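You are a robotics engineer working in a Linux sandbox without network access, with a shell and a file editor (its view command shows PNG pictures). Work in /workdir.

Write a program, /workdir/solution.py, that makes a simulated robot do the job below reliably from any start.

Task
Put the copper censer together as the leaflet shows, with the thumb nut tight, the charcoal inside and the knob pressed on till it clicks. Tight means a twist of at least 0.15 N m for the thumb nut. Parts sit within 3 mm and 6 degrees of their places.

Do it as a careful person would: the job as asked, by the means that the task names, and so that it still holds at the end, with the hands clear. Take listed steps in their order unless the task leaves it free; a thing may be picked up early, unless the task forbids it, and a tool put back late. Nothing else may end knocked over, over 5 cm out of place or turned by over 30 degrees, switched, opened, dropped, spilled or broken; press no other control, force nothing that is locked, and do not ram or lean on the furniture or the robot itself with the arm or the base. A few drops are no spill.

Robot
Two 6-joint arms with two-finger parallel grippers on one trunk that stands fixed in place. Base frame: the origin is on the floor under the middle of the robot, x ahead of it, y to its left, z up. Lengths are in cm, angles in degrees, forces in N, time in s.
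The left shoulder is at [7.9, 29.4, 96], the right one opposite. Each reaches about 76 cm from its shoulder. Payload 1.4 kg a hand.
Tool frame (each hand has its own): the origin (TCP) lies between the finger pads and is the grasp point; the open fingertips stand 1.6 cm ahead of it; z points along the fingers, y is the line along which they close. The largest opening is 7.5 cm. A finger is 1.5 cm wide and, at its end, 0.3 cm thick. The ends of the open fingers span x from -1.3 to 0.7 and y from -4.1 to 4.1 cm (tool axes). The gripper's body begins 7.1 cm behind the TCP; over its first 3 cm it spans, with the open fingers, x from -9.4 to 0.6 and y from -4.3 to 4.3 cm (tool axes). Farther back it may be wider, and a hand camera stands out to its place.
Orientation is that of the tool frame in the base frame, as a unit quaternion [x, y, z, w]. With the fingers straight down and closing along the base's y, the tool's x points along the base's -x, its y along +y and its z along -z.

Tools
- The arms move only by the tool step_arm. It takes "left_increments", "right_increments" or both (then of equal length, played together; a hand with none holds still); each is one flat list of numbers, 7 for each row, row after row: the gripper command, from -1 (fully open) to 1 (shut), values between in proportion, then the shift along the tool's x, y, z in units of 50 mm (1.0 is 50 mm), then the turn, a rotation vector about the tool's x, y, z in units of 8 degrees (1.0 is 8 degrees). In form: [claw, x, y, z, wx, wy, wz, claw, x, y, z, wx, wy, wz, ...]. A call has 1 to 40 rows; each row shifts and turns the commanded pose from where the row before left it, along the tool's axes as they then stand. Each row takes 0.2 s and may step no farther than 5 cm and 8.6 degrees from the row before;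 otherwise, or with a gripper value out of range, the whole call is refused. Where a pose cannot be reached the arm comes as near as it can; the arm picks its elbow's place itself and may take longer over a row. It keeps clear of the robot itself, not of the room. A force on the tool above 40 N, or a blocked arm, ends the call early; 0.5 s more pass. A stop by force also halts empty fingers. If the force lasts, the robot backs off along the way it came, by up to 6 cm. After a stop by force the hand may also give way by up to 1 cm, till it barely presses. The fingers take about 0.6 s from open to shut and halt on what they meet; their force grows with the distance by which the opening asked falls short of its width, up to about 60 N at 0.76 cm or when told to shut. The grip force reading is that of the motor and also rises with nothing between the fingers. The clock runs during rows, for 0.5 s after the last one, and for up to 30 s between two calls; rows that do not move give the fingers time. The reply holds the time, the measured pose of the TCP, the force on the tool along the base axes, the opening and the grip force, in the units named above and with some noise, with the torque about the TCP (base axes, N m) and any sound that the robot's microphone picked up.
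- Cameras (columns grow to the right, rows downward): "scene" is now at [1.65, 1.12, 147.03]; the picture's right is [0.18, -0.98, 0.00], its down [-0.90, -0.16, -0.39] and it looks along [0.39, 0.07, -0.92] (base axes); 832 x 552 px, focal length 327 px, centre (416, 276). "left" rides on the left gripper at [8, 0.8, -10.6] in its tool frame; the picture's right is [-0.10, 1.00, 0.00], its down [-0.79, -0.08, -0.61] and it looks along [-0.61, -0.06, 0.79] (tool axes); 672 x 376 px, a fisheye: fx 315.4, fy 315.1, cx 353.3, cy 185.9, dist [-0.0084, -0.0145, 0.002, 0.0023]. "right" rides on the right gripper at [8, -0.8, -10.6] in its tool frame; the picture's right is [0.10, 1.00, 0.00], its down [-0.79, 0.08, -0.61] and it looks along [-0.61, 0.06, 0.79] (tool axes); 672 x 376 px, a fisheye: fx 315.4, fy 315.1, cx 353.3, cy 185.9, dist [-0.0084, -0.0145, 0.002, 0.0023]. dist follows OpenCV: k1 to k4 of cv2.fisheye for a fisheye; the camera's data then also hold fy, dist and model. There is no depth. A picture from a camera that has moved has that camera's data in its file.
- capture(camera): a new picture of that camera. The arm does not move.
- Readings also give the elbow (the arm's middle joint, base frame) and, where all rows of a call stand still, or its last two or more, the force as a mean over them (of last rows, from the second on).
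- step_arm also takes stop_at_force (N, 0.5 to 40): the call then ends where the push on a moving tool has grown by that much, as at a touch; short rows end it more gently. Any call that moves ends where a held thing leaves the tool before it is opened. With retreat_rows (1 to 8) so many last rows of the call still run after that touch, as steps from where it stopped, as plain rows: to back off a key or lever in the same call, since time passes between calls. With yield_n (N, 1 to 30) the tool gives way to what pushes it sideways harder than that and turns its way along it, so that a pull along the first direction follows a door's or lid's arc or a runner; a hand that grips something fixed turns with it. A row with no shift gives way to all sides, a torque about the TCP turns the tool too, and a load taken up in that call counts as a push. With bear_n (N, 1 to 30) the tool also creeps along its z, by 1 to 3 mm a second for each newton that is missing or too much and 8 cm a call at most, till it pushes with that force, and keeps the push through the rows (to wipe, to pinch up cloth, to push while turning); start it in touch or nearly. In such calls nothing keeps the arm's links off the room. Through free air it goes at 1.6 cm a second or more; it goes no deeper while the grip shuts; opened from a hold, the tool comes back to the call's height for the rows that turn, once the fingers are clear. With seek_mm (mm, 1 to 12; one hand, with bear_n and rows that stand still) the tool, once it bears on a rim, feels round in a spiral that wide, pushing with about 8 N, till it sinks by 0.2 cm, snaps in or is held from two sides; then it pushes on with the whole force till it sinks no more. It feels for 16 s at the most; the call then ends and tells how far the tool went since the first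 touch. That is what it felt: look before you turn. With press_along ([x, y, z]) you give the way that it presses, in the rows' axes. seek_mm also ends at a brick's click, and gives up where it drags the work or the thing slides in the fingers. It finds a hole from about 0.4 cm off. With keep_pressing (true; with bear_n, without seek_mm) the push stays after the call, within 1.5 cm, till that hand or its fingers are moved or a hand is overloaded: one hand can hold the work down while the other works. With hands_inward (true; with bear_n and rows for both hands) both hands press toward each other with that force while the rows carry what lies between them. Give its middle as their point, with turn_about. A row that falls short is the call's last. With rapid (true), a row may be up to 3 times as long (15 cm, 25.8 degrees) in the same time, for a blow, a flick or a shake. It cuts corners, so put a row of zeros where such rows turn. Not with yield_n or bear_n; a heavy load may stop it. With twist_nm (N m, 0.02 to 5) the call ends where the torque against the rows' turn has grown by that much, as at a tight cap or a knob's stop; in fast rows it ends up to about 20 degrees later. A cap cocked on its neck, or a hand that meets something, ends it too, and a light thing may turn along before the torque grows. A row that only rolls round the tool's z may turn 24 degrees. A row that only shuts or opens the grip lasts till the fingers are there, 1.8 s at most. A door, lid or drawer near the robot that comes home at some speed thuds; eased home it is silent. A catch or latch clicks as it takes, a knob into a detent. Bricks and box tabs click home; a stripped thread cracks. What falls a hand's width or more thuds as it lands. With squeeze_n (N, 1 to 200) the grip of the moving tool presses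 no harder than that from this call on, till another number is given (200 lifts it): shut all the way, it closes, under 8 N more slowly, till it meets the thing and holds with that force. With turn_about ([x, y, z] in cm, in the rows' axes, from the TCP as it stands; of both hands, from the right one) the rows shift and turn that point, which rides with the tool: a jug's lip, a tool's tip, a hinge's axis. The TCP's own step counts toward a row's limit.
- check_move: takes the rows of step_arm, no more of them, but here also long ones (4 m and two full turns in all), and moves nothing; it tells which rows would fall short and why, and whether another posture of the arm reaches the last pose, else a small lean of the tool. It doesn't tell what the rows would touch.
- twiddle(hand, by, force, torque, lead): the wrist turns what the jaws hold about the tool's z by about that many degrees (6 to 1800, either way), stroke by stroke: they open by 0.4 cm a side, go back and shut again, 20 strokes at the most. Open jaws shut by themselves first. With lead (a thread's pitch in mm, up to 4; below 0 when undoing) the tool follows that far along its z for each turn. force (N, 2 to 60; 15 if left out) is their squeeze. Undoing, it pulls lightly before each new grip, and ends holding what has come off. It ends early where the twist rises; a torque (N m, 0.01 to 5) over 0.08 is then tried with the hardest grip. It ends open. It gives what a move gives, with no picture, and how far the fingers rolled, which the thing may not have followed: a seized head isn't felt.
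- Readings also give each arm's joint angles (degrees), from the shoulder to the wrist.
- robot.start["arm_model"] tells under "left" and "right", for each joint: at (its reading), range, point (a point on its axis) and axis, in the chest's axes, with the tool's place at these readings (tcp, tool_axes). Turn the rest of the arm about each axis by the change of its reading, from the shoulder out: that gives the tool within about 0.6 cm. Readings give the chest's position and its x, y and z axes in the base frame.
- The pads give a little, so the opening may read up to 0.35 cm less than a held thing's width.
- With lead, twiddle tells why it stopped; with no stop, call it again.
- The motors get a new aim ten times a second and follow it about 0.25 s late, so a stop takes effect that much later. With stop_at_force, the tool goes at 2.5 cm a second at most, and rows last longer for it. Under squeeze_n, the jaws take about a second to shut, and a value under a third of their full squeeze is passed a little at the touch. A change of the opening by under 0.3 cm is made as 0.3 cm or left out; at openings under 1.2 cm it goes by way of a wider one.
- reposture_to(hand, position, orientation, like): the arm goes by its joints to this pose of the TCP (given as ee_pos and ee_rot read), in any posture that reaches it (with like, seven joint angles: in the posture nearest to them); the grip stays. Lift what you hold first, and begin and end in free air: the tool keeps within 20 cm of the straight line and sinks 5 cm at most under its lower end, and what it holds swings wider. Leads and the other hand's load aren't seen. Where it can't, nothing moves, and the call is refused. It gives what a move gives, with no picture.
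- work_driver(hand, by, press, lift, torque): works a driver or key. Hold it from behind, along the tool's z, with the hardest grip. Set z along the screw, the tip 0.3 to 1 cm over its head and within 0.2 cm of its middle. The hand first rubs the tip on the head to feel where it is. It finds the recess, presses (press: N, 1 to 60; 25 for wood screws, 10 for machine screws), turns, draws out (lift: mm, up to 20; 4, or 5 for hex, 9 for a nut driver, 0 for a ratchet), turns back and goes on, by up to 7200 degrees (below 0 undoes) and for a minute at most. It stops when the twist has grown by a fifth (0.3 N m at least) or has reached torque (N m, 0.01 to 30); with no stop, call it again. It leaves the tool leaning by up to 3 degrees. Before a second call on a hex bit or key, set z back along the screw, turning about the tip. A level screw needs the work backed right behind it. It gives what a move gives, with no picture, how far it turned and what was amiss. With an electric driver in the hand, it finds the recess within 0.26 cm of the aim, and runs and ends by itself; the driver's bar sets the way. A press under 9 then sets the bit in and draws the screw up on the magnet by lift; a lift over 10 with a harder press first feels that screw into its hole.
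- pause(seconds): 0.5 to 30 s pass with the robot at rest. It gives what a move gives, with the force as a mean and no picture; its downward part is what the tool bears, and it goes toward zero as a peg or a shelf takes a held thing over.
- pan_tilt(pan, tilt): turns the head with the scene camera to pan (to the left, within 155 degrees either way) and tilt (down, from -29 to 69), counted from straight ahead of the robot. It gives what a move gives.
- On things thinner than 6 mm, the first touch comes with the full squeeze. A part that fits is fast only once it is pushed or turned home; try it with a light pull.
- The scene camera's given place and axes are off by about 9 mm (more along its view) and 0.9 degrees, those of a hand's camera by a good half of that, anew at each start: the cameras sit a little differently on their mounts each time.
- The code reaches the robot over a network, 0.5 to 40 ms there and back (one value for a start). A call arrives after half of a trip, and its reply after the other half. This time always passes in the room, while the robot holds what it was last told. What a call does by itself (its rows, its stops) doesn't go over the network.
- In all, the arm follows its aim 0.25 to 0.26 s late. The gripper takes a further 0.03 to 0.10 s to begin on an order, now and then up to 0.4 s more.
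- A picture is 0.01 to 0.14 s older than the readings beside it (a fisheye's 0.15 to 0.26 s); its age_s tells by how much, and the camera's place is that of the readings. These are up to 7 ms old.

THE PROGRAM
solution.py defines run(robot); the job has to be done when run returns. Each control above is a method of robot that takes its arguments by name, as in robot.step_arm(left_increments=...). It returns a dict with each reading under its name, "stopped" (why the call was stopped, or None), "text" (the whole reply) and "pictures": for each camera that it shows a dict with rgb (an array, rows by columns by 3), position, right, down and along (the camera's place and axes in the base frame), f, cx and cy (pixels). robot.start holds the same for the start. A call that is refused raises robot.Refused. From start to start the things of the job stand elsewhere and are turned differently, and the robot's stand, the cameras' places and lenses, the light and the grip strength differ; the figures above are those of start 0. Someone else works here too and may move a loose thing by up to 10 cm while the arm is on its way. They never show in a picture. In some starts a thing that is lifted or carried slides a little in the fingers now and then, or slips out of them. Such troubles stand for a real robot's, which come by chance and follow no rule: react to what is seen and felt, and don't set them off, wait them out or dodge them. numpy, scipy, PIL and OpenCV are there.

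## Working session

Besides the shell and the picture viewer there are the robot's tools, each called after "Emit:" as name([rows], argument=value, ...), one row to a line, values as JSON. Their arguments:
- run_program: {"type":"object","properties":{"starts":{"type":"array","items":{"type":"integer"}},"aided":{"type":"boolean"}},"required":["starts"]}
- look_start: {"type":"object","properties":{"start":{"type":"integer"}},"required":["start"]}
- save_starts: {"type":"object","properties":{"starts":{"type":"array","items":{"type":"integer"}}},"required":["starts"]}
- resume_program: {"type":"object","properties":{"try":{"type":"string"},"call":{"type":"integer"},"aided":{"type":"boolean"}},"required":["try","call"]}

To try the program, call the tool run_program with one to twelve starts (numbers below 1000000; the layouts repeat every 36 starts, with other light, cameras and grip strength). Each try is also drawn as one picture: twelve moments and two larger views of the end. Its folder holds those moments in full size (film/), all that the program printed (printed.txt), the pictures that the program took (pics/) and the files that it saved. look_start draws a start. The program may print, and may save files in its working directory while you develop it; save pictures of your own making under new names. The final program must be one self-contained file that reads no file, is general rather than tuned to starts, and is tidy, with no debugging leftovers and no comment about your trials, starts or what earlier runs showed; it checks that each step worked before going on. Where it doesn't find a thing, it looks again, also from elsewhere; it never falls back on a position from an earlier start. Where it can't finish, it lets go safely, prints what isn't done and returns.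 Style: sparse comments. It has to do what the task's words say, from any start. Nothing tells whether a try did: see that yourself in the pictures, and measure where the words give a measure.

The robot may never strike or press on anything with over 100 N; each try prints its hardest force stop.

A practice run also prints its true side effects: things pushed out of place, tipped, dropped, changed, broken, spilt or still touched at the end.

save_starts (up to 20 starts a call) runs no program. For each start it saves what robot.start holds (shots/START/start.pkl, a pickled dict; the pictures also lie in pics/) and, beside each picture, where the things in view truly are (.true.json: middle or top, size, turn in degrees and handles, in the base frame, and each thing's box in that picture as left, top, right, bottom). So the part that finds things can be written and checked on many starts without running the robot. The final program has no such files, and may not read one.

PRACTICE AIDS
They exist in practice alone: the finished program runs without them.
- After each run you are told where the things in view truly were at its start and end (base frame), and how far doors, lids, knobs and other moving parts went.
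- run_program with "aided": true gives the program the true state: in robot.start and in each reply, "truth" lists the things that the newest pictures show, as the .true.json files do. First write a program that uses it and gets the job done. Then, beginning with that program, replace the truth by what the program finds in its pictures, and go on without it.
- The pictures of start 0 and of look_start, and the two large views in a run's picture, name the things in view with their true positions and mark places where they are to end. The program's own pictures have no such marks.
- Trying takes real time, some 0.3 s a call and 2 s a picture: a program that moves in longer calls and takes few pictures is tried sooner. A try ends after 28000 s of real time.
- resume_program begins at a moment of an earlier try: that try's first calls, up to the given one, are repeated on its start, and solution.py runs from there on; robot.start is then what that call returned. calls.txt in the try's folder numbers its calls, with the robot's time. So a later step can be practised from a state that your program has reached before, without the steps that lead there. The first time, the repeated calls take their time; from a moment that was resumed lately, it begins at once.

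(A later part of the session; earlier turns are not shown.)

View /workdir/pics/m1.png

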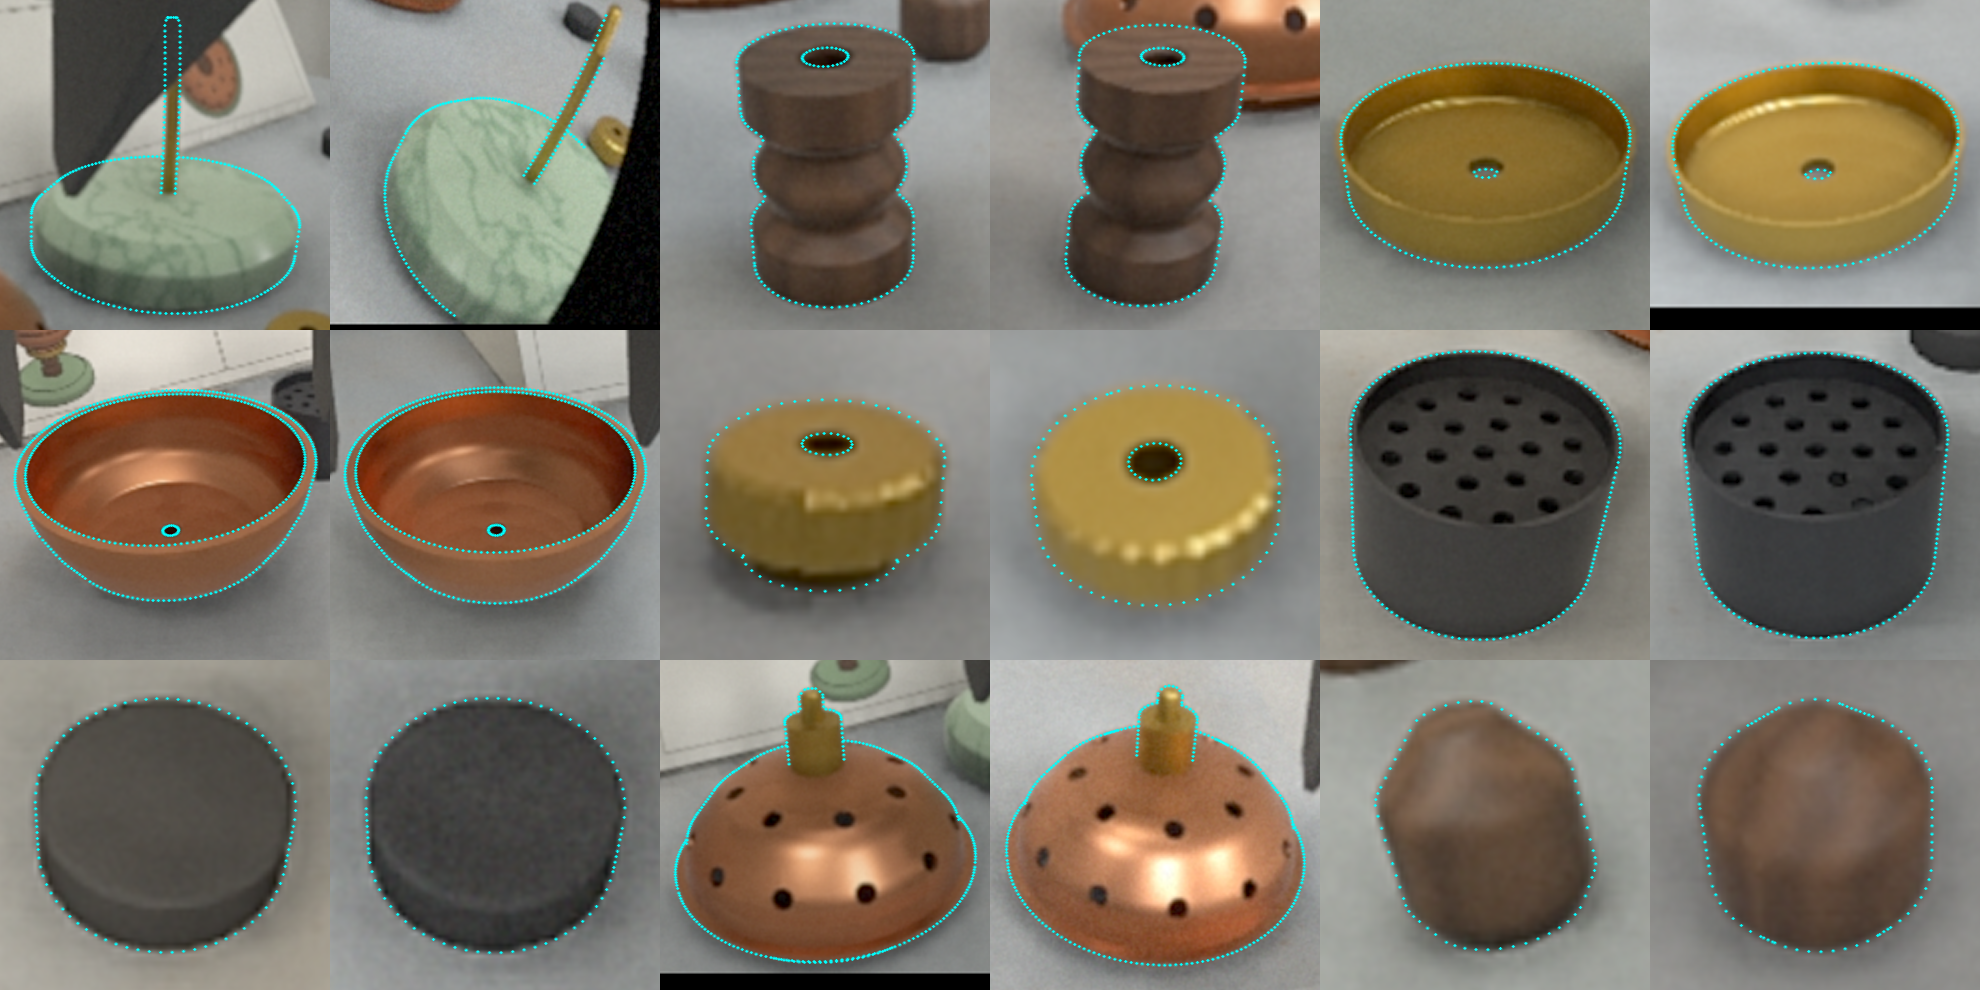

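```bash
cd /workdir; ls dev runs; wc -l dev/*.py
```

```text
dev:
base.py
bundle.py
cal.pkl
cal0.pkl
dbg.py
lib.py
mont.py
motion.py
plot.py
prof.json
shapes.py
sight.py
vision.py
x1.py
x2.py

runs:
003_start0
004_start0
005_start0
005_start1
006_start1
007_start0
008_start10
008_start17
008_start25
008_start3
008_start31
008_start7
   74 dev/base.py
   87 dev/bundle.py
   18 dev/dbg.py
   69 dev/lib.py
   17 dev/mont.py
  196 dev/motion.py
   20 dev/plot.py
   20 dev/shapes.py
  103 dev/sight.py
  162 dev/vision.py
   37 dev/x1.py
   38 dev/x2.py
  841 total
```

```bash
cd /workdir; cat dev/motion.py dev/dbg.py dev/x2.py
```

```text
import numpy as np
import cv2
from scipy.spatial.transform import Rotation

TABLE = 74.0
UP = np.array([0.0, 0.0, 1.0])
MOVING = [0, 1, 3, 4, 5, 6]
PLAY = np.array([0.5, 1.1, 0.8, 1.05, 1.0, 1.0])
FULL_OPEN = 7.5


def turn(v):
    return cv2.Rodrigues(np.asarray(v, float))[0]


def turn_of(R):
    return Rotation.from_matrix(R).as_rotvec()


def unit(v):
    return v / np.linalg.norm(v, axis=-1, keepdims=True)


def attitude(yaw, lean, bank=0.0):
    """Fingers down, then leaning by `lean` degrees toward the heading `yaw`."""
    R = Rotation.from_euler('ZYX', [yaw, -lean, bank], degrees=True).as_matrix()
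    return R @ np.diag([-1.0, 1.0, -1.0])


class Arm:
    """One arm: its kinematics, and motion that makes up for the play that friction leaves in each joint."""

    def __init__(self, link, name):
        self.link, self.name = link, name
        model = link.state['arm_model'][name]
        chest = np.array(link.state['chest position'], float)
        self.zero = np.array(model['at'])[MOVING]
        self.limits = np.array(model['range'])[MOVING]
        self.points = np.array(model['point'])[MOVING] + chest
        self.axes = unit(np.array(model['axis'])[MOVING])
        self.tcp = np.array(model['tcp']) + chest
        self.tool = Rotation.from_matrix(np.array(model['tool_axes']).T).as_matrix()
        self.base = self.points[0, :2]
        self.side = 1 if self.base[1] > 0 else -1
        self.claw = -1.0
        self.read()
        self.aim = self.q.copy()
        self.sag = np.zeros(6)

    def chain(self, q):
        R, t, axes, points = np.eye(3), np.zeros(3), [], []
        for a, p, d in zip(self.axes, self.points, np.radians(q - self.zero)):
            axes.append(R @ a)
            points.append(R @ p + t)
            Q = turn(a * d)
            t, R = t + R @ (p - Q @ p), R @ Q
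        return R @ self.tcp + t, R @ self.tool, np.array(axes), np.array(points)

    def fk(self, q):
        return self.chain(q)[:2]

    def jacobian(self, q):
        p, R, axes, points = self.chain(q)
        return p, R, np.vstack([np.cross(axes, p - points).T, axes.T])

    def ik(self, p, R, q=None):
        """Joint angles for a pose, or None where it is out of reach."""
        q = np.array(self.seed(p) if q is None else q, float)
        weight = np.array([1, 1, 1, 20, 20, 20.0])
        low, high = self.limits[:, 0] + 3, self.limits[:, 1] - 3
        low[2] = 28.0
        for _ in range(40):
            p0, R0, J = self.jacobian(q)
            e, J = np.r_[p - p0, turn_of(R @ R0.T)] * weight, J * weight[:, None]
            if np.abs(e).max() < 1e-3:
                return q
            d = np.degrees(np.linalg.solve(J.T @ J + 0.05 * np.eye(6), J.T @ e))
            q = np.clip(q + d * min(1, 20 / np.abs(d).max()), low, high)
        return None

    def heading(self, p):
        return np.degrees(np.arctan2(p[1] - self.base[1], p[0] - self.base[0]))

    def seed(self, p):
        return np.array([-self.side * self.heading(p), 25, 90, 55, 90, 0])

    def read(self):
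        """Take the readings; the TCP's and the elbow's places refine the rounded joint angles."""
        s, n = self.link.state, self.name
        q = np.array(s[n + '_joint angles'])[MOVING]
        p, R, axes, points = self.chain(q)
        J = self.jacobian(q)[2]
        elbow = np.zeros((3, 6))
        elbow[:, :2] = np.cross(axes[:2], points[2] - points[:2]).T
        read = Rotation.from_quat(s[n + '_ee_rot']).as_matrix()
        A = np.vstack([J[:3] / 0.01, J[3:] / 7e-4, elbow / 0.015, np.eye(6) / 5e-4])
        b = np.r_[(s[n + '_ee_pos'] - p) / 0.01, turn_of(read @ R.T) / 7e-4,
                  (s[n + '_elbow'] - points[2]) / 0.015, np.zeros(6)]
        self.q = q + np.degrees(np.linalg.lstsq(A, b, rcond=None)[0])
        self.p, self.R = self.fk(self.q)
        self.width = s[n + '_gripper_width']
        self.force = np.array(s[n + '_wrist_force'])

    def play(self, aims, **options):
        """Send a list of joint aims as rows; returns why the arm stopped early, if it did."""
        for i in range(0, len(aims), 40):
            rows, (p0, R0) = [], self.fk(self.aim)
            for q in aims[i:i + 40]:
                p, R = self.fk(q)
                rows += [self.claw, *(R0.T @ (p - p0) / 5), *(np.degrees(turn_of(R0.T @ R)) / 8)]
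                p0, R0, self.aim = p, R, q
            reply = self.link.call('step_arm', **{self.name + '_increments': [float(v) for v in rows]}, **options)
            if reply['stopped']:
                self.aim = self.q + self.sag
                return reply['stopped']
        return None

    def follow(self, path, settle=1, free=True, **options):
        """Run through a joint path, leading each joint by its play in the way that it goes."""
        start, path = self.q.copy(), np.array(path)
        lead = self.aim - start - self.sag
        anchor, aims = start.copy(), []
        for q in path:
            going = np.abs(q - anchor) > 0.06
            wanted = np.where(going, np.sign(q - anchor) * PLAY, np.clip(lead, -PLAY, PLAY))
            lead = lead + np.clip(wanted - lead, -2.5, 2.5)
            anchor = np.where(going, q, anchor)
            aims.append(q + self.sag + lead)
        aims = self.in_steps(aims)
        stopped = self.play(aims + aims[-1:] * settle, **options)
        if free and not stopped:
            late = path[-1] - (path[-4] if len(path) > 3 else start)
            driven = (np.abs(late) > 0.06) & (np.abs(self.q - start) > 0.15) & (np.sign(late) == np.sign(lead))
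            self.sag += np.where(driven, 0.7 * (path[-1] - self.q), 0)
        return stopped

    def in_steps(self, aims):
        out, last = [], self.aim
        for q in aims:
            (p0, R0), (p1, R1) = self.fk(last), self.fk(q)
            n = int(max(np.linalg.norm(p1 - p0) / 4.5, np.degrees(np.linalg.norm(turn_of(R0.T @ R1))) / 8)) + 1
            out += [last + (q - last) * (k + 1) / n for k in range(n)]
            last = q
        return out

    def line(self, p, R, step, q=None):
        """Joint path along a straight line, eased at both ends; None where part of it is out of reach."""
        q = self.q if q is None else q
        p0, R0 = self.fk(q)
        w = turn_of(R @ R0.T)
        n = int(1.4 * max(np.linalg.norm(p - p0) / step, np.degrees(np.linalg.norm(w)) / (2.0 + step))) + 1
        path = []
        for u in np.arange(1, n + 1) / n:
            u = 0.25 * u + 0.75 * u * u * (3 - 2 * u)
            q = self.ik(p0 + u * (p - p0), turn(u * w) @ R0, q)
            if q is None:
                return None
            path.append(q)
        return path

    def sweep(self, goal, step=3.0, q=None):
        """Joint path straight in the joints."""
        q = self.q if q is None else q
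        n = int(1.4 * max(np.linalg.norm(self.fk(goal)[0] - self.fk(q)[0]) / step, np.abs(goal - q).max() / 5)) + 1
        u = np.arange(1, n + 1) / n
        return list(q + (0.25 * u + 0.75 * u * u * (3 - 2 * u))[:, None] * (goal - q))

    def go(self, p, R=None, step=2.0, **options):
        path = self.line(np.asarray(p, float), self.R if R is None else R, step)
        if path is None:
            raise Trouble(f'the {self.name} arm cannot reach {np.round(p, 1)}')
        return self.follow(path, **options)

    def grip(self, width, squeeze=200, rows=2):
        self.claw = float(np.clip(1 - 2 * width / FULL_OPEN, -1, 1))
        self.play([self.aim] * rows, squeeze_n=squeeze)


class Trouble(Exception):
    pass


class Link:
    """The robot, with its newest readings."""

    def __init__(self, robot):
        self.robot, self.state, self.arms = robot, robot.start, []
        self.arms = [Arm(self, 'left'), Arm(self, 'right')]

    def call(self, control, **arguments):
        reply = getattr(self.robot, control)(**arguments)
        if 'left_ee_pos' in reply:
            self.state = reply
            for arm in self.arms:
                arm.read()
        return reply

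import pickle, time
np.set_printoptions(precision=2, suppress=True, linewidth=160)
LOG = []
_call = Link.call
def _logged(self, control, **k):
    r = _call(self, control, **k)
    LOG.append(dict(n=len(LOG)+1, control=control, args=k, reply={a: b for a, b in r.items() if a != 'pictures'},
                    cams={c: {a: b for a, b in p.items() if a != 'rgb'} for c, p in r.get('pictures', {}).items()},
                    arms={a.name: dict(q=a.q.copy(), aim=a.aim.copy(), p=a.p.copy(), R=a.R.copy(), w=a.width) for a in self.arms}))
    extra = {a: b for a, b in r.items() if a not in self.robot.start and a not in ('taken', 'truth') and 'allow a turn' not in a and 'mean force' not in a}
    if r.get('stopped') or extra: dbg('  !', control, r.get('stopped'), extra)
    return r
Link.call = _logged
def savelog(): pickle.dump(LOG, open('log.pkl', 'wb'))
def truth(r): return {t['name'].split()[-1]: t for t in r['truth']}
_F = open('dbg.txt', 'w')
def dbg(*a): print(len(LOG), *a, file=_F, flush=True)

def run(robot):
    try: run1(robot)
    finally: savelog()
def run1(robot):
    L = Link(robot); l, r = L.arms
    def park(a):
        p = np.array([20, a.side*50, 100.]); a.follow(a.sweep(a.ik(p, attitude(a.heading(p), 15))))
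    park(l); park(r)
    L.call('pan_tilt', pan=0, tilt=57)
    T = {k: np.array(t['centre']) for k, t in truth(L.call('capture', camera='scene')).items()}
    T.pop('leaflet', 0)
    rng = np.random.default_rng(int(T['foot'][0]*10))
    for a in (l, r):
        def view(p, yaw, lean):
            p = np.array(p, float)
            for ln in range(int(lean), 46, 5):
                q = a.ik(p, attitude(a.heading(p)+yaw, ln)); q2 = a.ik(np.r_[p[:2], max(p[2], 90)], attitude(a.heading(p)+yaw, ln))
                if q is not None and q2 is not None: break
            else: return
            path = []
            if a.p[2] < 89.5: path += a.line(np.r_[a.p[:2], 90], a.R, 2.0) or []
            path += a.sweep(q2, q=path[-1] if path else None)
            if p[2] < 90: path += a.line(p, a.fk(q)[1], 2.0, q2)
            a.follow(path, settle=2); L.call('capture', camera=a.name)
        view([30, a.side*14, 96], 0, 10)
        for w in (0, 3.0, 7.5):
            a.grip(w, rows=5); L.call('capture', camera=a.name)
        for yaw, lean, z in ((0, 15, 88), (0, 0, 88), (50, 0, 88), (-50, 0, 88), (0, 30, 95), (0, 40, 88)):
            view([38, 0, z], yaw, lean)
        for n, p in T.items():
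            if p[1]*a.side < 0 and n != 'foot': continue
            d = unit(p[:2]-a.base); lean = rng.choice([10, 25, 40])
            c = p[:2]-(d*4 if n in ('foot', 'bowl', 'lid') else 0)
            near = min(np.linalg.norm(T[k][:2]-(c-d*s)) for k in ('foot', 'bowl', 'lid') if k != n and k in T for s in (0, 13))
            view([*c, 86.5 if near < 10 or n == 'foot' else 83 if n in ('bowl', 'lid') else 81], 0, lean)
        a.go(np.r_[a.p[:2], 90]); park(a)
    L.call('capture', camera='scene')
```

```bash
cd /workdir; cat dev/vision.py dev/shapes.py dev/sight.py dev/lib.py
```

```text
class Camera:
    """A picture with the place of the camera that took it."""

    def __init__(self, shot):
        self.rgb = np.asarray(shot['rgb'], np.float32)
        self.size = np.array(self.rgb.shape[1::-1])
        self.at = np.array(shot['position'], float)
        self.R = Rotation.from_matrix(np.array([shot['right'], shot['down'], shot['along']]).T).as_matrix()
        self.f = np.array([shot['f'], shot.get('fy', shot['f'])])
        self.centre = np.array([shot['cx'], shot['cy']])
        self.dist = np.array(shot['dist']) if shot.get('model') == 'fisheye' else None

    def bend(self, angle):
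        return angle * (1 + sum(k * angle ** (2 * i + 2) for i, k in enumerate(self.dist)))

    def project(self, points):
        c = (points - self.at) @ self.R
        if self.dist is None:
            return c[..., :2] / np.maximum(c[..., 2:], 1e-3) * self.f + self.centre
        r = np.maximum(np.hypot(c[..., :1], c[..., 1:2]), 1e-9)
        return c[..., :2] / r * self.bend(np.minimum(np.arctan2(r, c[..., 2:]), 1.5)) * self.f + self.centre

    def rays(self, pixels):
        m = (pixels - self.centre) / self.f
        if self.dist is None:
            return unit(np.concatenate([m, np.ones_like(m[..., :1])], -1)) @ self.R.T
        r = np.maximum(np.linalg.norm(m, axis=-1, keepdims=True), 1e-9)
        angle = r.copy()
        for _ in range(6):
            angle += r - self.bend(angle)
        return np.concatenate([m / r * np.sin(angle), np.cos(angle)], -1) @ self.R.T

    def sees(self, pixels, margin=3):
        inside = np.all((pixels >= margin) & (pixels < self.size - margin), -1)
        if self.dist is not None:
            inside &= np.linalg.norm((pixels - self.centre) / self.f, axis=-1) < 1.03
        return inside


def sample(image, pixels):
    pixels = pixels.astype(np.float32)
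    return cv2.remap(image, pixels[..., 0], pixels[..., 1], cv2.INTER_LINEAR, borderMode=cv2.BORDER_REPLICATE)


class Shape:
    """A solid of revolution. Each piece is a material with its profile (r, z), run with the solid on the left."""

    def __init__(self, *pieces, creases=()):
        a, b, stuff, joined = [], [], [], []
        for material, profile in pieces:
            profile = np.array(profile, float).reshape(-1, 2)
            a += list(profile[:-1])
            b += list(profile[1:])
            stuff += [material] * (len(profile) - 1)
            joined += [True] * (len(profile) - 2) + [False]
        self.pieces, self.creases = pieces, np.array(creases, float).reshape(-1, 2)
        self.a, self.b, self.stuff = np.array(a), np.array(b), np.array(stuff)
        self.run = unit(self.b - self.a)
        self.normal = np.c_[self.run[:, 1], -self.run[:, 0]]
        self.radius, self.height = np.maximum(self.a, self.b).max(0)
        self.corners = [i for i in np.flatnonzero(joined) if self.run[i] @ self.normal[i + 1] > 0]

    def hit(self, eye, rays):
        """Distance along each ray to the surface and the piece of the profile that it meets; in the shape's frame."""
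        d = rays[:, None, :]
        nr, nz = self.normal.T
        c = (self.normal * self.a).sum(1)
        g0, g1 = c - nz * eye[2], -nz * d[..., 2]
        A = nr ** 2 * (d[..., 0] ** 2 + d[..., 1] ** 2) - g1 ** 2
        B = nr ** 2 * (d[..., 0] * eye[0] + d[..., 1] * eye[1]) - g0 * g1
        C = nr ** 2 * (eye[0] ** 2 + eye[1] ** 2) - g0 ** 2
        square = np.where(np.abs(nr) < 1e-6, 0, B * B - A * C)
        root = np.sqrt(np.maximum(square, 0))
        best = np.full(A.shape, np.inf)
        for sign in (-1, 1):
            t = (-B + sign * root) / np.where(np.abs(A) < 1e-12, 1e-12, A)
            r = np.hypot(eye[0] + t * d[..., 0], eye[1] + t * d[..., 1]) - self.a[:, 0]
            z = eye[2] + t * d[..., 2] - self.a[:, 1]
            along = r * self.run[:, 0] + z * self.run[:, 1]
            on = (square >= 0) & (t > 0) & (np.abs(r * nr + z * nz) < 1e-4)
            on &= (along >= 0) & (along <= np.linalg.norm(self.b - self.a, axis=1))
            best = np.where(on, np.minimum(best, t), best)
        return best.min(1), best.argmin(1)

    def edges(self, eye, gap):
        """Points where an edge may show, with tangent, outward way, piece of the profile and whether it is a crease."""
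        rho, phi0 = max(np.hypot(eye[0], eye[1]), 1e-6), np.arctan2(eye[1], eye[0])
        nr, nz = self.normal.T
        level = nr * self.a[:, 0] - nz * (eye[2] - self.a[:, 1])
        out = []

        def add(r, z, phi, n, circle, i, crease):
            c, s, o = np.cos(phi + phi0), np.sin(phi + phi0), np.ones_like(phi)
            tangent = [-s, c, 0 * o] if circle else [self.run[i, 0] * c, self.run[i, 0] * s, self.run[i, 1] * o]
            out.append(np.c_[r * c, r * s, z * o, *tangent, n[0] * c, n[0] * s, n[1] * o, i * o, crease * o])

        def around(r):
            n = max(12, int(2 * np.pi * r / gap))
            return (np.arange(n) + 0.5) * 2 * np.pi / n

        for i in self.corners:
            phi = around(self.b[i, 0])
            phi = phi[(nr[i] * rho * np.cos(phi) > level[i]) != (nr[i + 1] * rho * np.cos(phi) > level[i + 1])]
            add(*self.b[i], phi, self.normal[i] + self.normal[i + 1], True, i, False)
        for i in np.flatnonzero((nr > 0.05) & (np.abs(level) < nr * rho)):
            n = int(np.linalg.norm(self.b[i] - self.a[i]) / gap + 0.5)
            r, z = (self.a[i] + (np.arange(n)[:, None] + 0.5) / max(n, 1) * (self.b[i] - self.a[i])).T
            for sign in (-1, 1):
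                add(r, z, np.full(n, sign * np.arccos(level[i] / (nr[i] * rho))), self.normal[i], False, i, False)
        for r, z in self.creases:
            add(r, z, around(max(r, 0.6)), (-1, 0), True, np.linalg.norm(self.b - (r, z), axis=1).argmin(), True)
        out = np.vstack(out)
        return out[:, :3], out[:, 3:6], out[:, 6:9], out[:, 9].astype(int), out[:, 10] > 0


class Body:
    """A shape standing at `at` (the middle of its underside), with its axis along `up`."""

    def __init__(self, shape, at, up=UP):
        self.shape, self.at, self.up = shape, np.array(at, float), unit(np.array(up, float))

    def axes(self):
        x = unit(np.cross([0.0, 1.0, 0.0] if abs(self.up[1]) < 0.9 else UP, self.up))
        return np.c_[x, np.cross(self.up, x), self.up]

    def point(self, height):
        return self.at + height * self.up

    def moved(self, R, shift):
        return Body(self.shape, R @ self.at + shift, R @ self.up)

    def hit(self, eye, rays):
        R = self.axes()
        return self.shape.hit((eye - self.at) @ R, rays @ R)

    def outline(self, cam, others=(), gap=2.5):
        """Visible edge points: in space, in the picture, their outward normals there, materials, and creases."""
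        R = self.axes()
        pixel = np.linalg.norm(self.point(self.shape.height / 2) - cam.at) / cam.f[0]
        X, tangent, way, piece, crease = self.shape.edges((cam.at - self.at) @ R, gap * pixel)
        X, tangent, way = X @ R.T + self.at, tangent @ R.T, way @ R.T
        far = np.linalg.norm(X - cam.at, axis=1)
        out = unit(np.cross(tangent, X - cam.at))
        out *= np.where((out * way).sum(1) < 0, -1, 1)[:, None]
        keep = self.hit(cam.at, unit(X - cam.at + out * 0.004 * ~crease[:, None]))[0] > far - 0.12
        behind, what = self.hit(cam.at, unit(X + 1.5 * pixel * out - cam.at))
        stuff = self.shape.stuff[piece]
        keep &= crease | np.isinf(behind) | (self.shape.stuff[what] != stuff)
        for other in others:
            for step in (-2, 2):
                behind, what = other.hit(cam.at, unit(X + step * pixel * out - cam.at))
                keep &= behind > far
                if step > 0:
                    keep &= crease | np.isinf(behind) | (other.shape.stuff[what] != stuff)
        uv = cam.project(X)
        along = unit(cam.project(X + 0.01 * tangent) - uv + 1e-12)
        normal = np.c_[along[:, 1], -along[:, 0]]
        normal *= np.sign(((cam.project(X + 0.01 * out) - uv) * normal).sum(1))[:, None]
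        keep &= cam.sees(uv)
        return X[keep], uv[keep], normal[keep], stuff[keep], crease[keep]


SHAPES = {
    'foot': Shape(('green', [0, 0, 5.29, 0, 5.59, 0.31, 5.59, 1.56, 4.89, 2.24, 0.29, 2.24]), ('brass', [0.29, 2.24,
                  0.29, 9.11, 0.19, 9.29, 0, 9.29])),
    'stem': Shape(('wood', [0.36, 0, 1.39, 0, 1.39, 0.84, 0.98, 1.28, 1.27, 1.87, 1.27, 2.08, 0.98, 2.65, 1.4, 3.12,
                  1.4, 3.97, 0.36, 3.97, 0.36, 0]), creases=[0.36, 3.97]),
    'dish': Shape(('brass', [1, 0, 2.76, 0, 2.8, 1.18, 2.63, 1.18, 2.59, 0.22, 0.31, 0.22, 0.31, 0, 1, 0])),
    'bowl': Shape(('copper', [0.28, 0, 1.6, 0, 1.6, 0.4, 1.1, 0.8, 1.1, 1.2, 2.75, 1.37, 3.81, 2.16, 4.29, 3.02, 4.66,
                  3.94, 4.84, 4.96, 4.5, 4.96, 4.41, 3.94, 4.04, 3.02, 2.8, 1.79, 0.28, 1.79, 0.28, 0]), creases=[4.5,
                  4.96, 0.28, 1.79]),
    'nut': Shape(('brass', [0.29, 0, 0.93, 0, 0.93, 0.49, 1.37, 0.49, 1.37, 1.25, 1.24, 1.38, 0.29, 1.38, 0.29, 0]),
                  creases=[0.29, 1.38]),
    'pan': Shape(('black', [0, 2.7, 2.3, 2.7, 2.3, 0, 2.48, 0, 2.47, 3.27, 2.3, 3.27, 2.3, 2.9, 0, 2.9])),
    'disc': Shape(('black', [0, 0, 1.55, 0, 1.64, 0.09, 1.64, 1.19, 1.55, 1.28, 0, 1.28])),
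    'lid': Shape(('copper', [0, 0, 4.46, 0, 4.46, 0.56, 4.94, 0.56, 4.94, 0.78, 4.65, 0.78, 4.36, 1.9, 3.5, 2.98,
                  2.65, 3.62, 0.84, 4.1]), ('brass', [0.84, 4.1, 0.84, 5.57, 0.35, 5.57, 0.35, 6.32, 0.23, 6.47, 0,
                  6.47])),
    'knob': Shape(('wood', [0, 0, 1.01, 0, 1.23, 0.37, 1.23, 1.62, 0.56, 2.42, 0, 2.5])),
}


def ramp(x, a, b):
    return np.clip((x - a) / (b - a), 0, 1)


def table_colour(cam):
    """The grey of the table's middle, which the other colours are measured against."""
    grid = np.stack(np.meshgrid(np.arange(43, 55, 0.5), np.arange(-20, 20, 0.5), [TABLE]), -1).reshape(1, -1, 3)
    uv = cam.project(grid)
    px = sample(cv2.blur(cam.rgb, (3, 3)), uv)[cam.sees(uv)]
    px = px[px.mean(1) > 0.6 * np.percentile(px.mean(1), 75)]
    tint = np.log((px[:, 0] + px[:, 1] + 8) / (px[:, 2] + 4))
    return np.median(px[tint <= np.percentile(tint, 50)], 0)


def materials(cam, grey):
    """For each material, a map of how much each pixel looks like it."""
    c = np.log((cv2.GaussianBlur(cam.rgb, (0, 0), 0.7) + 4) / (grey + 4)).astype(np.float32)
    u, v, light = c[..., 0] - c[..., 1], c[..., 1] - c[..., 2], c[..., 1]
    yellow = ramp(v - 1.3 * u, 0.12, 0.32)
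    red = ramp(u, 0.14, 0.22) * (1 - yellow)
    shiny = u + 0.25 * light
    smooth = cv2.GaussianBlur(np.dstack([u, v]), (0, 0), 1.0)
    return {'green': ramp(u, -0.035, -0.075) * ramp(v, 0.03, 0.09) * ramp(light, -1.1, -0.8),
            'brass': yellow * ramp(u, 0.0, 0.08),
            'copper': red * ramp(shiny, 0.12, 0.24),
            'wood': red * ramp(shiny, 0.36, 0.22) * ramp(light, -0.25, -0.5),
            'black': ramp(light, -0.65, -0.9) * ramp(u, 0.2, 0.1),
            'table': ramp(np.abs(smooth[..., 0]), 0.09, 0.05) * ramp(np.abs(smooth[..., 1]), 0.08, 0.05)
            * ramp(light, -0.8, -0.6) * ramp(light, 0.3, 0.2)}


def stuff_along(cam, stuff, pixels):
    out = np.zeros(pixels.shape[:2], np.float32)
    for material in set(stuff):
        out[stuff == material] = sample(cam.looks[material], pixels[stuff == material])
    return out


def search(cam, body, reach, others=(), scales=(1.0,)):
    """Slide the body's outline over the picture, up to `reach` cm; gives the best score and the body placed there."""
    X, uv, normal, stuff, crease = body.outline(cam, others)
    middle = body.point(body.shape.height / 2)
    far, centre = np.linalg.norm(middle - cam.at), cam.project(middle)
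    if (~crease).sum() < 6:
        return 0.0, body
    take = np.flatnonzero(~crease)[::1 + len(X) // 70]
    uv, normal, stuff = uv[take], normal[take], stuff[take]
    pixel = far / cam.f[0]
    band = np.clip(0.14 * body.shape.radius / pixel, 1.5, 5)
    steps = np.arange(-np.ceil(reach / pixel / (0.6 * band)), reach / pixel / (0.6 * band) + 1) * 0.6 * band
    shifts = np.stack(np.meshgrid(steps, steps), -1).reshape(1, -1, 2)[:, :32000]
    best = (-1.0, None, None)
    for scale in scales:
        at = centre + (uv - centre) * scale
        inner, core, outer = (stuff_along(cam, stuff, p[:, None] + shifts) for p in
                              (at - band * normal, centre + 0.5 * (at - centre), at + band * normal))
        hidden = sample(cam.hidden, at[:, None] + shifts)
        score = ((1 - hidden) * (0.75 * inner + 0.25 * core - outer)).sum(0)
        score /= np.maximum((1 - hidden).sum(0), 0.6 * len(at))
        if score.max() > best[0]:
            best = (float(score.max()), shifts[0, score.argmax()], scale)
    score, shift, scale = best
    return score, body.moved(np.eye(3), cam.at + cam.rays(centre + shift) * far / scale - middle)


def match(cam, body, others, reach):
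    """Look across the outline for the picture's edges; gives the points, normals, offsets in pixels and weights."""
    X, uv, normal, stuff, crease = body.outline(cam, others)
    keep = sample(cam.hidden, uv[None])[0] < 0.5 if len(X) else slice(None)
    X, uv, normal, stuff, crease = X[keep], uv[keep], normal[keep], stuff[keep], crease[keep]
    if not len(X):
        return X, normal, np.zeros(0), np.zeros(0)
    s = np.arange(-reach - 3, reach + 3.1, 0.5)
    line = uv[:, None] + s[:, None] * normal[:, None]
    beside = normal[:, None, ::-1] * [1, -1]
    colour = sum(sample(cam.rgb, line + k * beside) for k in (-1, 0, 1)) / 3
    change = colour[:, 8:-4] - colour[:, 4:-8]
    slope = np.linalg.norm(colour[:, 2:] - colour[:, :-2], axis=2)
    slope = cv2.GaussianBlur(slope, (5, 1), 1.0)
    like = stuff_along(cam, stuff, line)
    inside, outside = like[:, 1:-11], like[:, 11:-1]
    fits = np.where(crease[:, None], inside * ramp(-change.sum(2) / (colour[:, 4:-8].sum(2) + 20), 0.03, 0.3),
                    np.clip(inside - outside, 0, 1))
    mid = slope[:, 5:-5]
    peak = (mid >= slope[:, 4:-6]) & (mid > slope[:, 6:-4])
    merit = peak * fits * np.sqrt(mid) * np.exp(-0.5 * (s[6:-6] / reach) ** 2)
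    rows, k = np.arange(len(X)), merit.argmax(1)
    a, b, c = (slope[rows, k + 5 + i] for i in (-1, 0, 1))
    offset = s[k + 6] + 0.25 * (a - c) / np.minimum(a - 2 * b + c, -1e-6)
    weight = (merit[rows, k] > 0) * ramp(fits[rows, k], 0.15, 0.6) * ramp(b, 3, 14)
    return X, normal, np.where(weight > 0, offset, 0), weight


def pull(cam, X, normal):
    """How many pixels each edge point moves along its normal for each cm that it moves in space."""
    uv = cam.project(X)
    return np.stack([((cam.project(X + 1e-3 * e) - uv) * normal).sum(1) * 1e3 for e in np.eye(3)], 1)


def trust(offset, weight, reach):
    return weight / (1 + (offset / (0.22 * reach)) ** 2) ** 2
import os, sys, json, glob, pickle
from PIL import Image
for _f in ('motion','vision','shapes','sight'):
    if os.path.exists(f'/workdir/dev/{_f}.py'): exec(compile(open(f'/workdir/dev/{_f}.py').read(), _f+'.py', 'exec'))
np.set_printoptions(precision=2, suppress=True, linewidth=170)
def shot(f):
    s=json.load(open(f[:-4]+'.json')); s['rgb']=np.array(Image.open(f).convert('RGB')); return s
def truth_of(st):
    th={}
    for c in ['scene','left','right']:
        for t in json.load(open(f'/workdir/shots/{st%36}/pics/000_{c}.true.json'))['things']: th[t['name'].split()[-1]]=t
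    return {k:np.r_[t['centre'][:2],74.] for k,t in th.items() if k!='leaflet'}
def zoom(cam,bodies,size=330,pad=8,rot=True,gamma=.7,pts=None,box=None):
    O=[b.outline(cam,[o for o in bodies if o is not b]) for b in bodies]
    uv=np.vstack([o[1] for o in O]+[np.zeros((0,2))])
    if box is None:
        if not len(uv): return np.zeros((size,size,3),np.uint8)
        c=(uv.min(0)+uv.max(0))/2; h=(uv.max(0)-uv.min(0)).max()/2+pad
    else: c,h=np.array(box[:2]),box[2]
    s=size/2/h*(-1 if rot and cam.dist is not None else 1)
    M=np.array([[s,0,size/2-s*c[0]],[0,s,size/2-s*c[1]]])
    im=(255*(np.clip(cv2.warpAffine(cam.rgb,M,(size,size),flags=cv2.INTER_CUBIC),0,255)/255)**gamma).astype(np.uint8)
    for P,col in ((uv,(0,255,255)),(pts,(255,0,0))):
        if P is not None:
            for p in P@M[:,:2].T+M[:,2]: cv2.circle(im,tuple(int(v*16) for v in p),14,col,-1,cv2.LINE_AA,4)
    return im
def sheet(ims,cols,out='/workdir/pics/m1.png'):
    ims=list(ims)
    while len(ims)%cols: ims.append(np.zeros_like(ims[0]))
    Image.fromarray(np.vstack([np.hstack(ims[i:i+cols]) for i in range(0,len(ims),cols)])).save(out)
def label(im,t): cv2.putText(im,t,(3,13),0,.45,(255,255,0),1,cv2.LINE_AA); return im
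def shots(run):
    log=pickle.load(open(f'/workdir/runs/{run}/log.pkl','rb'))
    fs=sorted(f for f in glob.glob(f'/workdir/runs/{run}/pics/*.png') if '/000_' not in f)
    L=[l for l in log if isinstance(l,dict) and l['control']=='capture']
    assert len(fs)==len(L),(len(fs),len(L))
    for f,l in zip(fs,L):
        l['file']=f; l['cam']=l['args']['camera']
        l['T']={t['name'].split()[-1]:np.r_[t['centre'][:2],t['foot_top_z'][0]] for t in l['reply'].get('truth',[]) if t['name']!='leaflet'}
    return L
CAL=[f'008_start{i}' for i in (3,7,10,17,25,31)]
def prep(f,grey=None):
    cam=Camera(shot(f)); cam.grey=table_colour(cam) if grey is None else grey
    cam.looks=materials(cam,cam.grey); cam.hidden=np.zeros(cam.rgb.shape[:2],np.float32); return cam
def camfit(cam,B,sched=(8,6,4,3,2,2)):
    '''true camera pose from bodies at their true places'''
    for reach in sched:
        H=np.diag([1/9]*3+[1/.1**2]*3); g=np.zeros(6); n=0;ss=0
        for b in B:
            X,nr,off,w=match(cam,b,[o for o in B if o is not b],reach)
            if len(X)<5: continue
            G=pull(cam,X,nr); J=-np.c_[G,np.cross(X-cam.at,G)]; w=trust(off,w,reach)
            H+=J.T@(J*w[:,None]); g+=J.T@(w*off); n+=w.sum(); ss+=(w*off**2).sum()
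        d=np.linalg.solve(H,g); cam.at=cam.at+d[:3]; cam.R=turn(d[3:])@cam.R
    return n,(ss/max(n,1))**.5,np.sqrt(np.diag(np.linalg.inv(H)))*.5
def camstart(cam,B):
    P=[];U=[];W=[]
    for b in B:
        m=b.point(b.shape.height/2); far=np.linalg.norm(m-cam.at)
        if not cam.sees(cam.project(m),10): continue
        sc,nb=search(cam,b,.6+.1*far,scales=(.93,1,1.07))
        if sc>.5: P.append(m);U.append(cam.project(nb.point(b.shape.height/2)));W.append(sc)
    if not P: return 0
    from scipy.optimize import least_squares
    at,R=cam.at.copy(),cam.R.copy(); P=np.array(P);U=np.array(U)
    def f(x):
        cam.at=at+x[:3]; cam.R=turn(x[3:])@R
        return np.r_[(cam.project(P)-U).ravel()/2,x[:3]/1.0,x[3:]/.06]
    f(least_squares(f,np.zeros(6),loss='soft_l1').x); return len(P)
```

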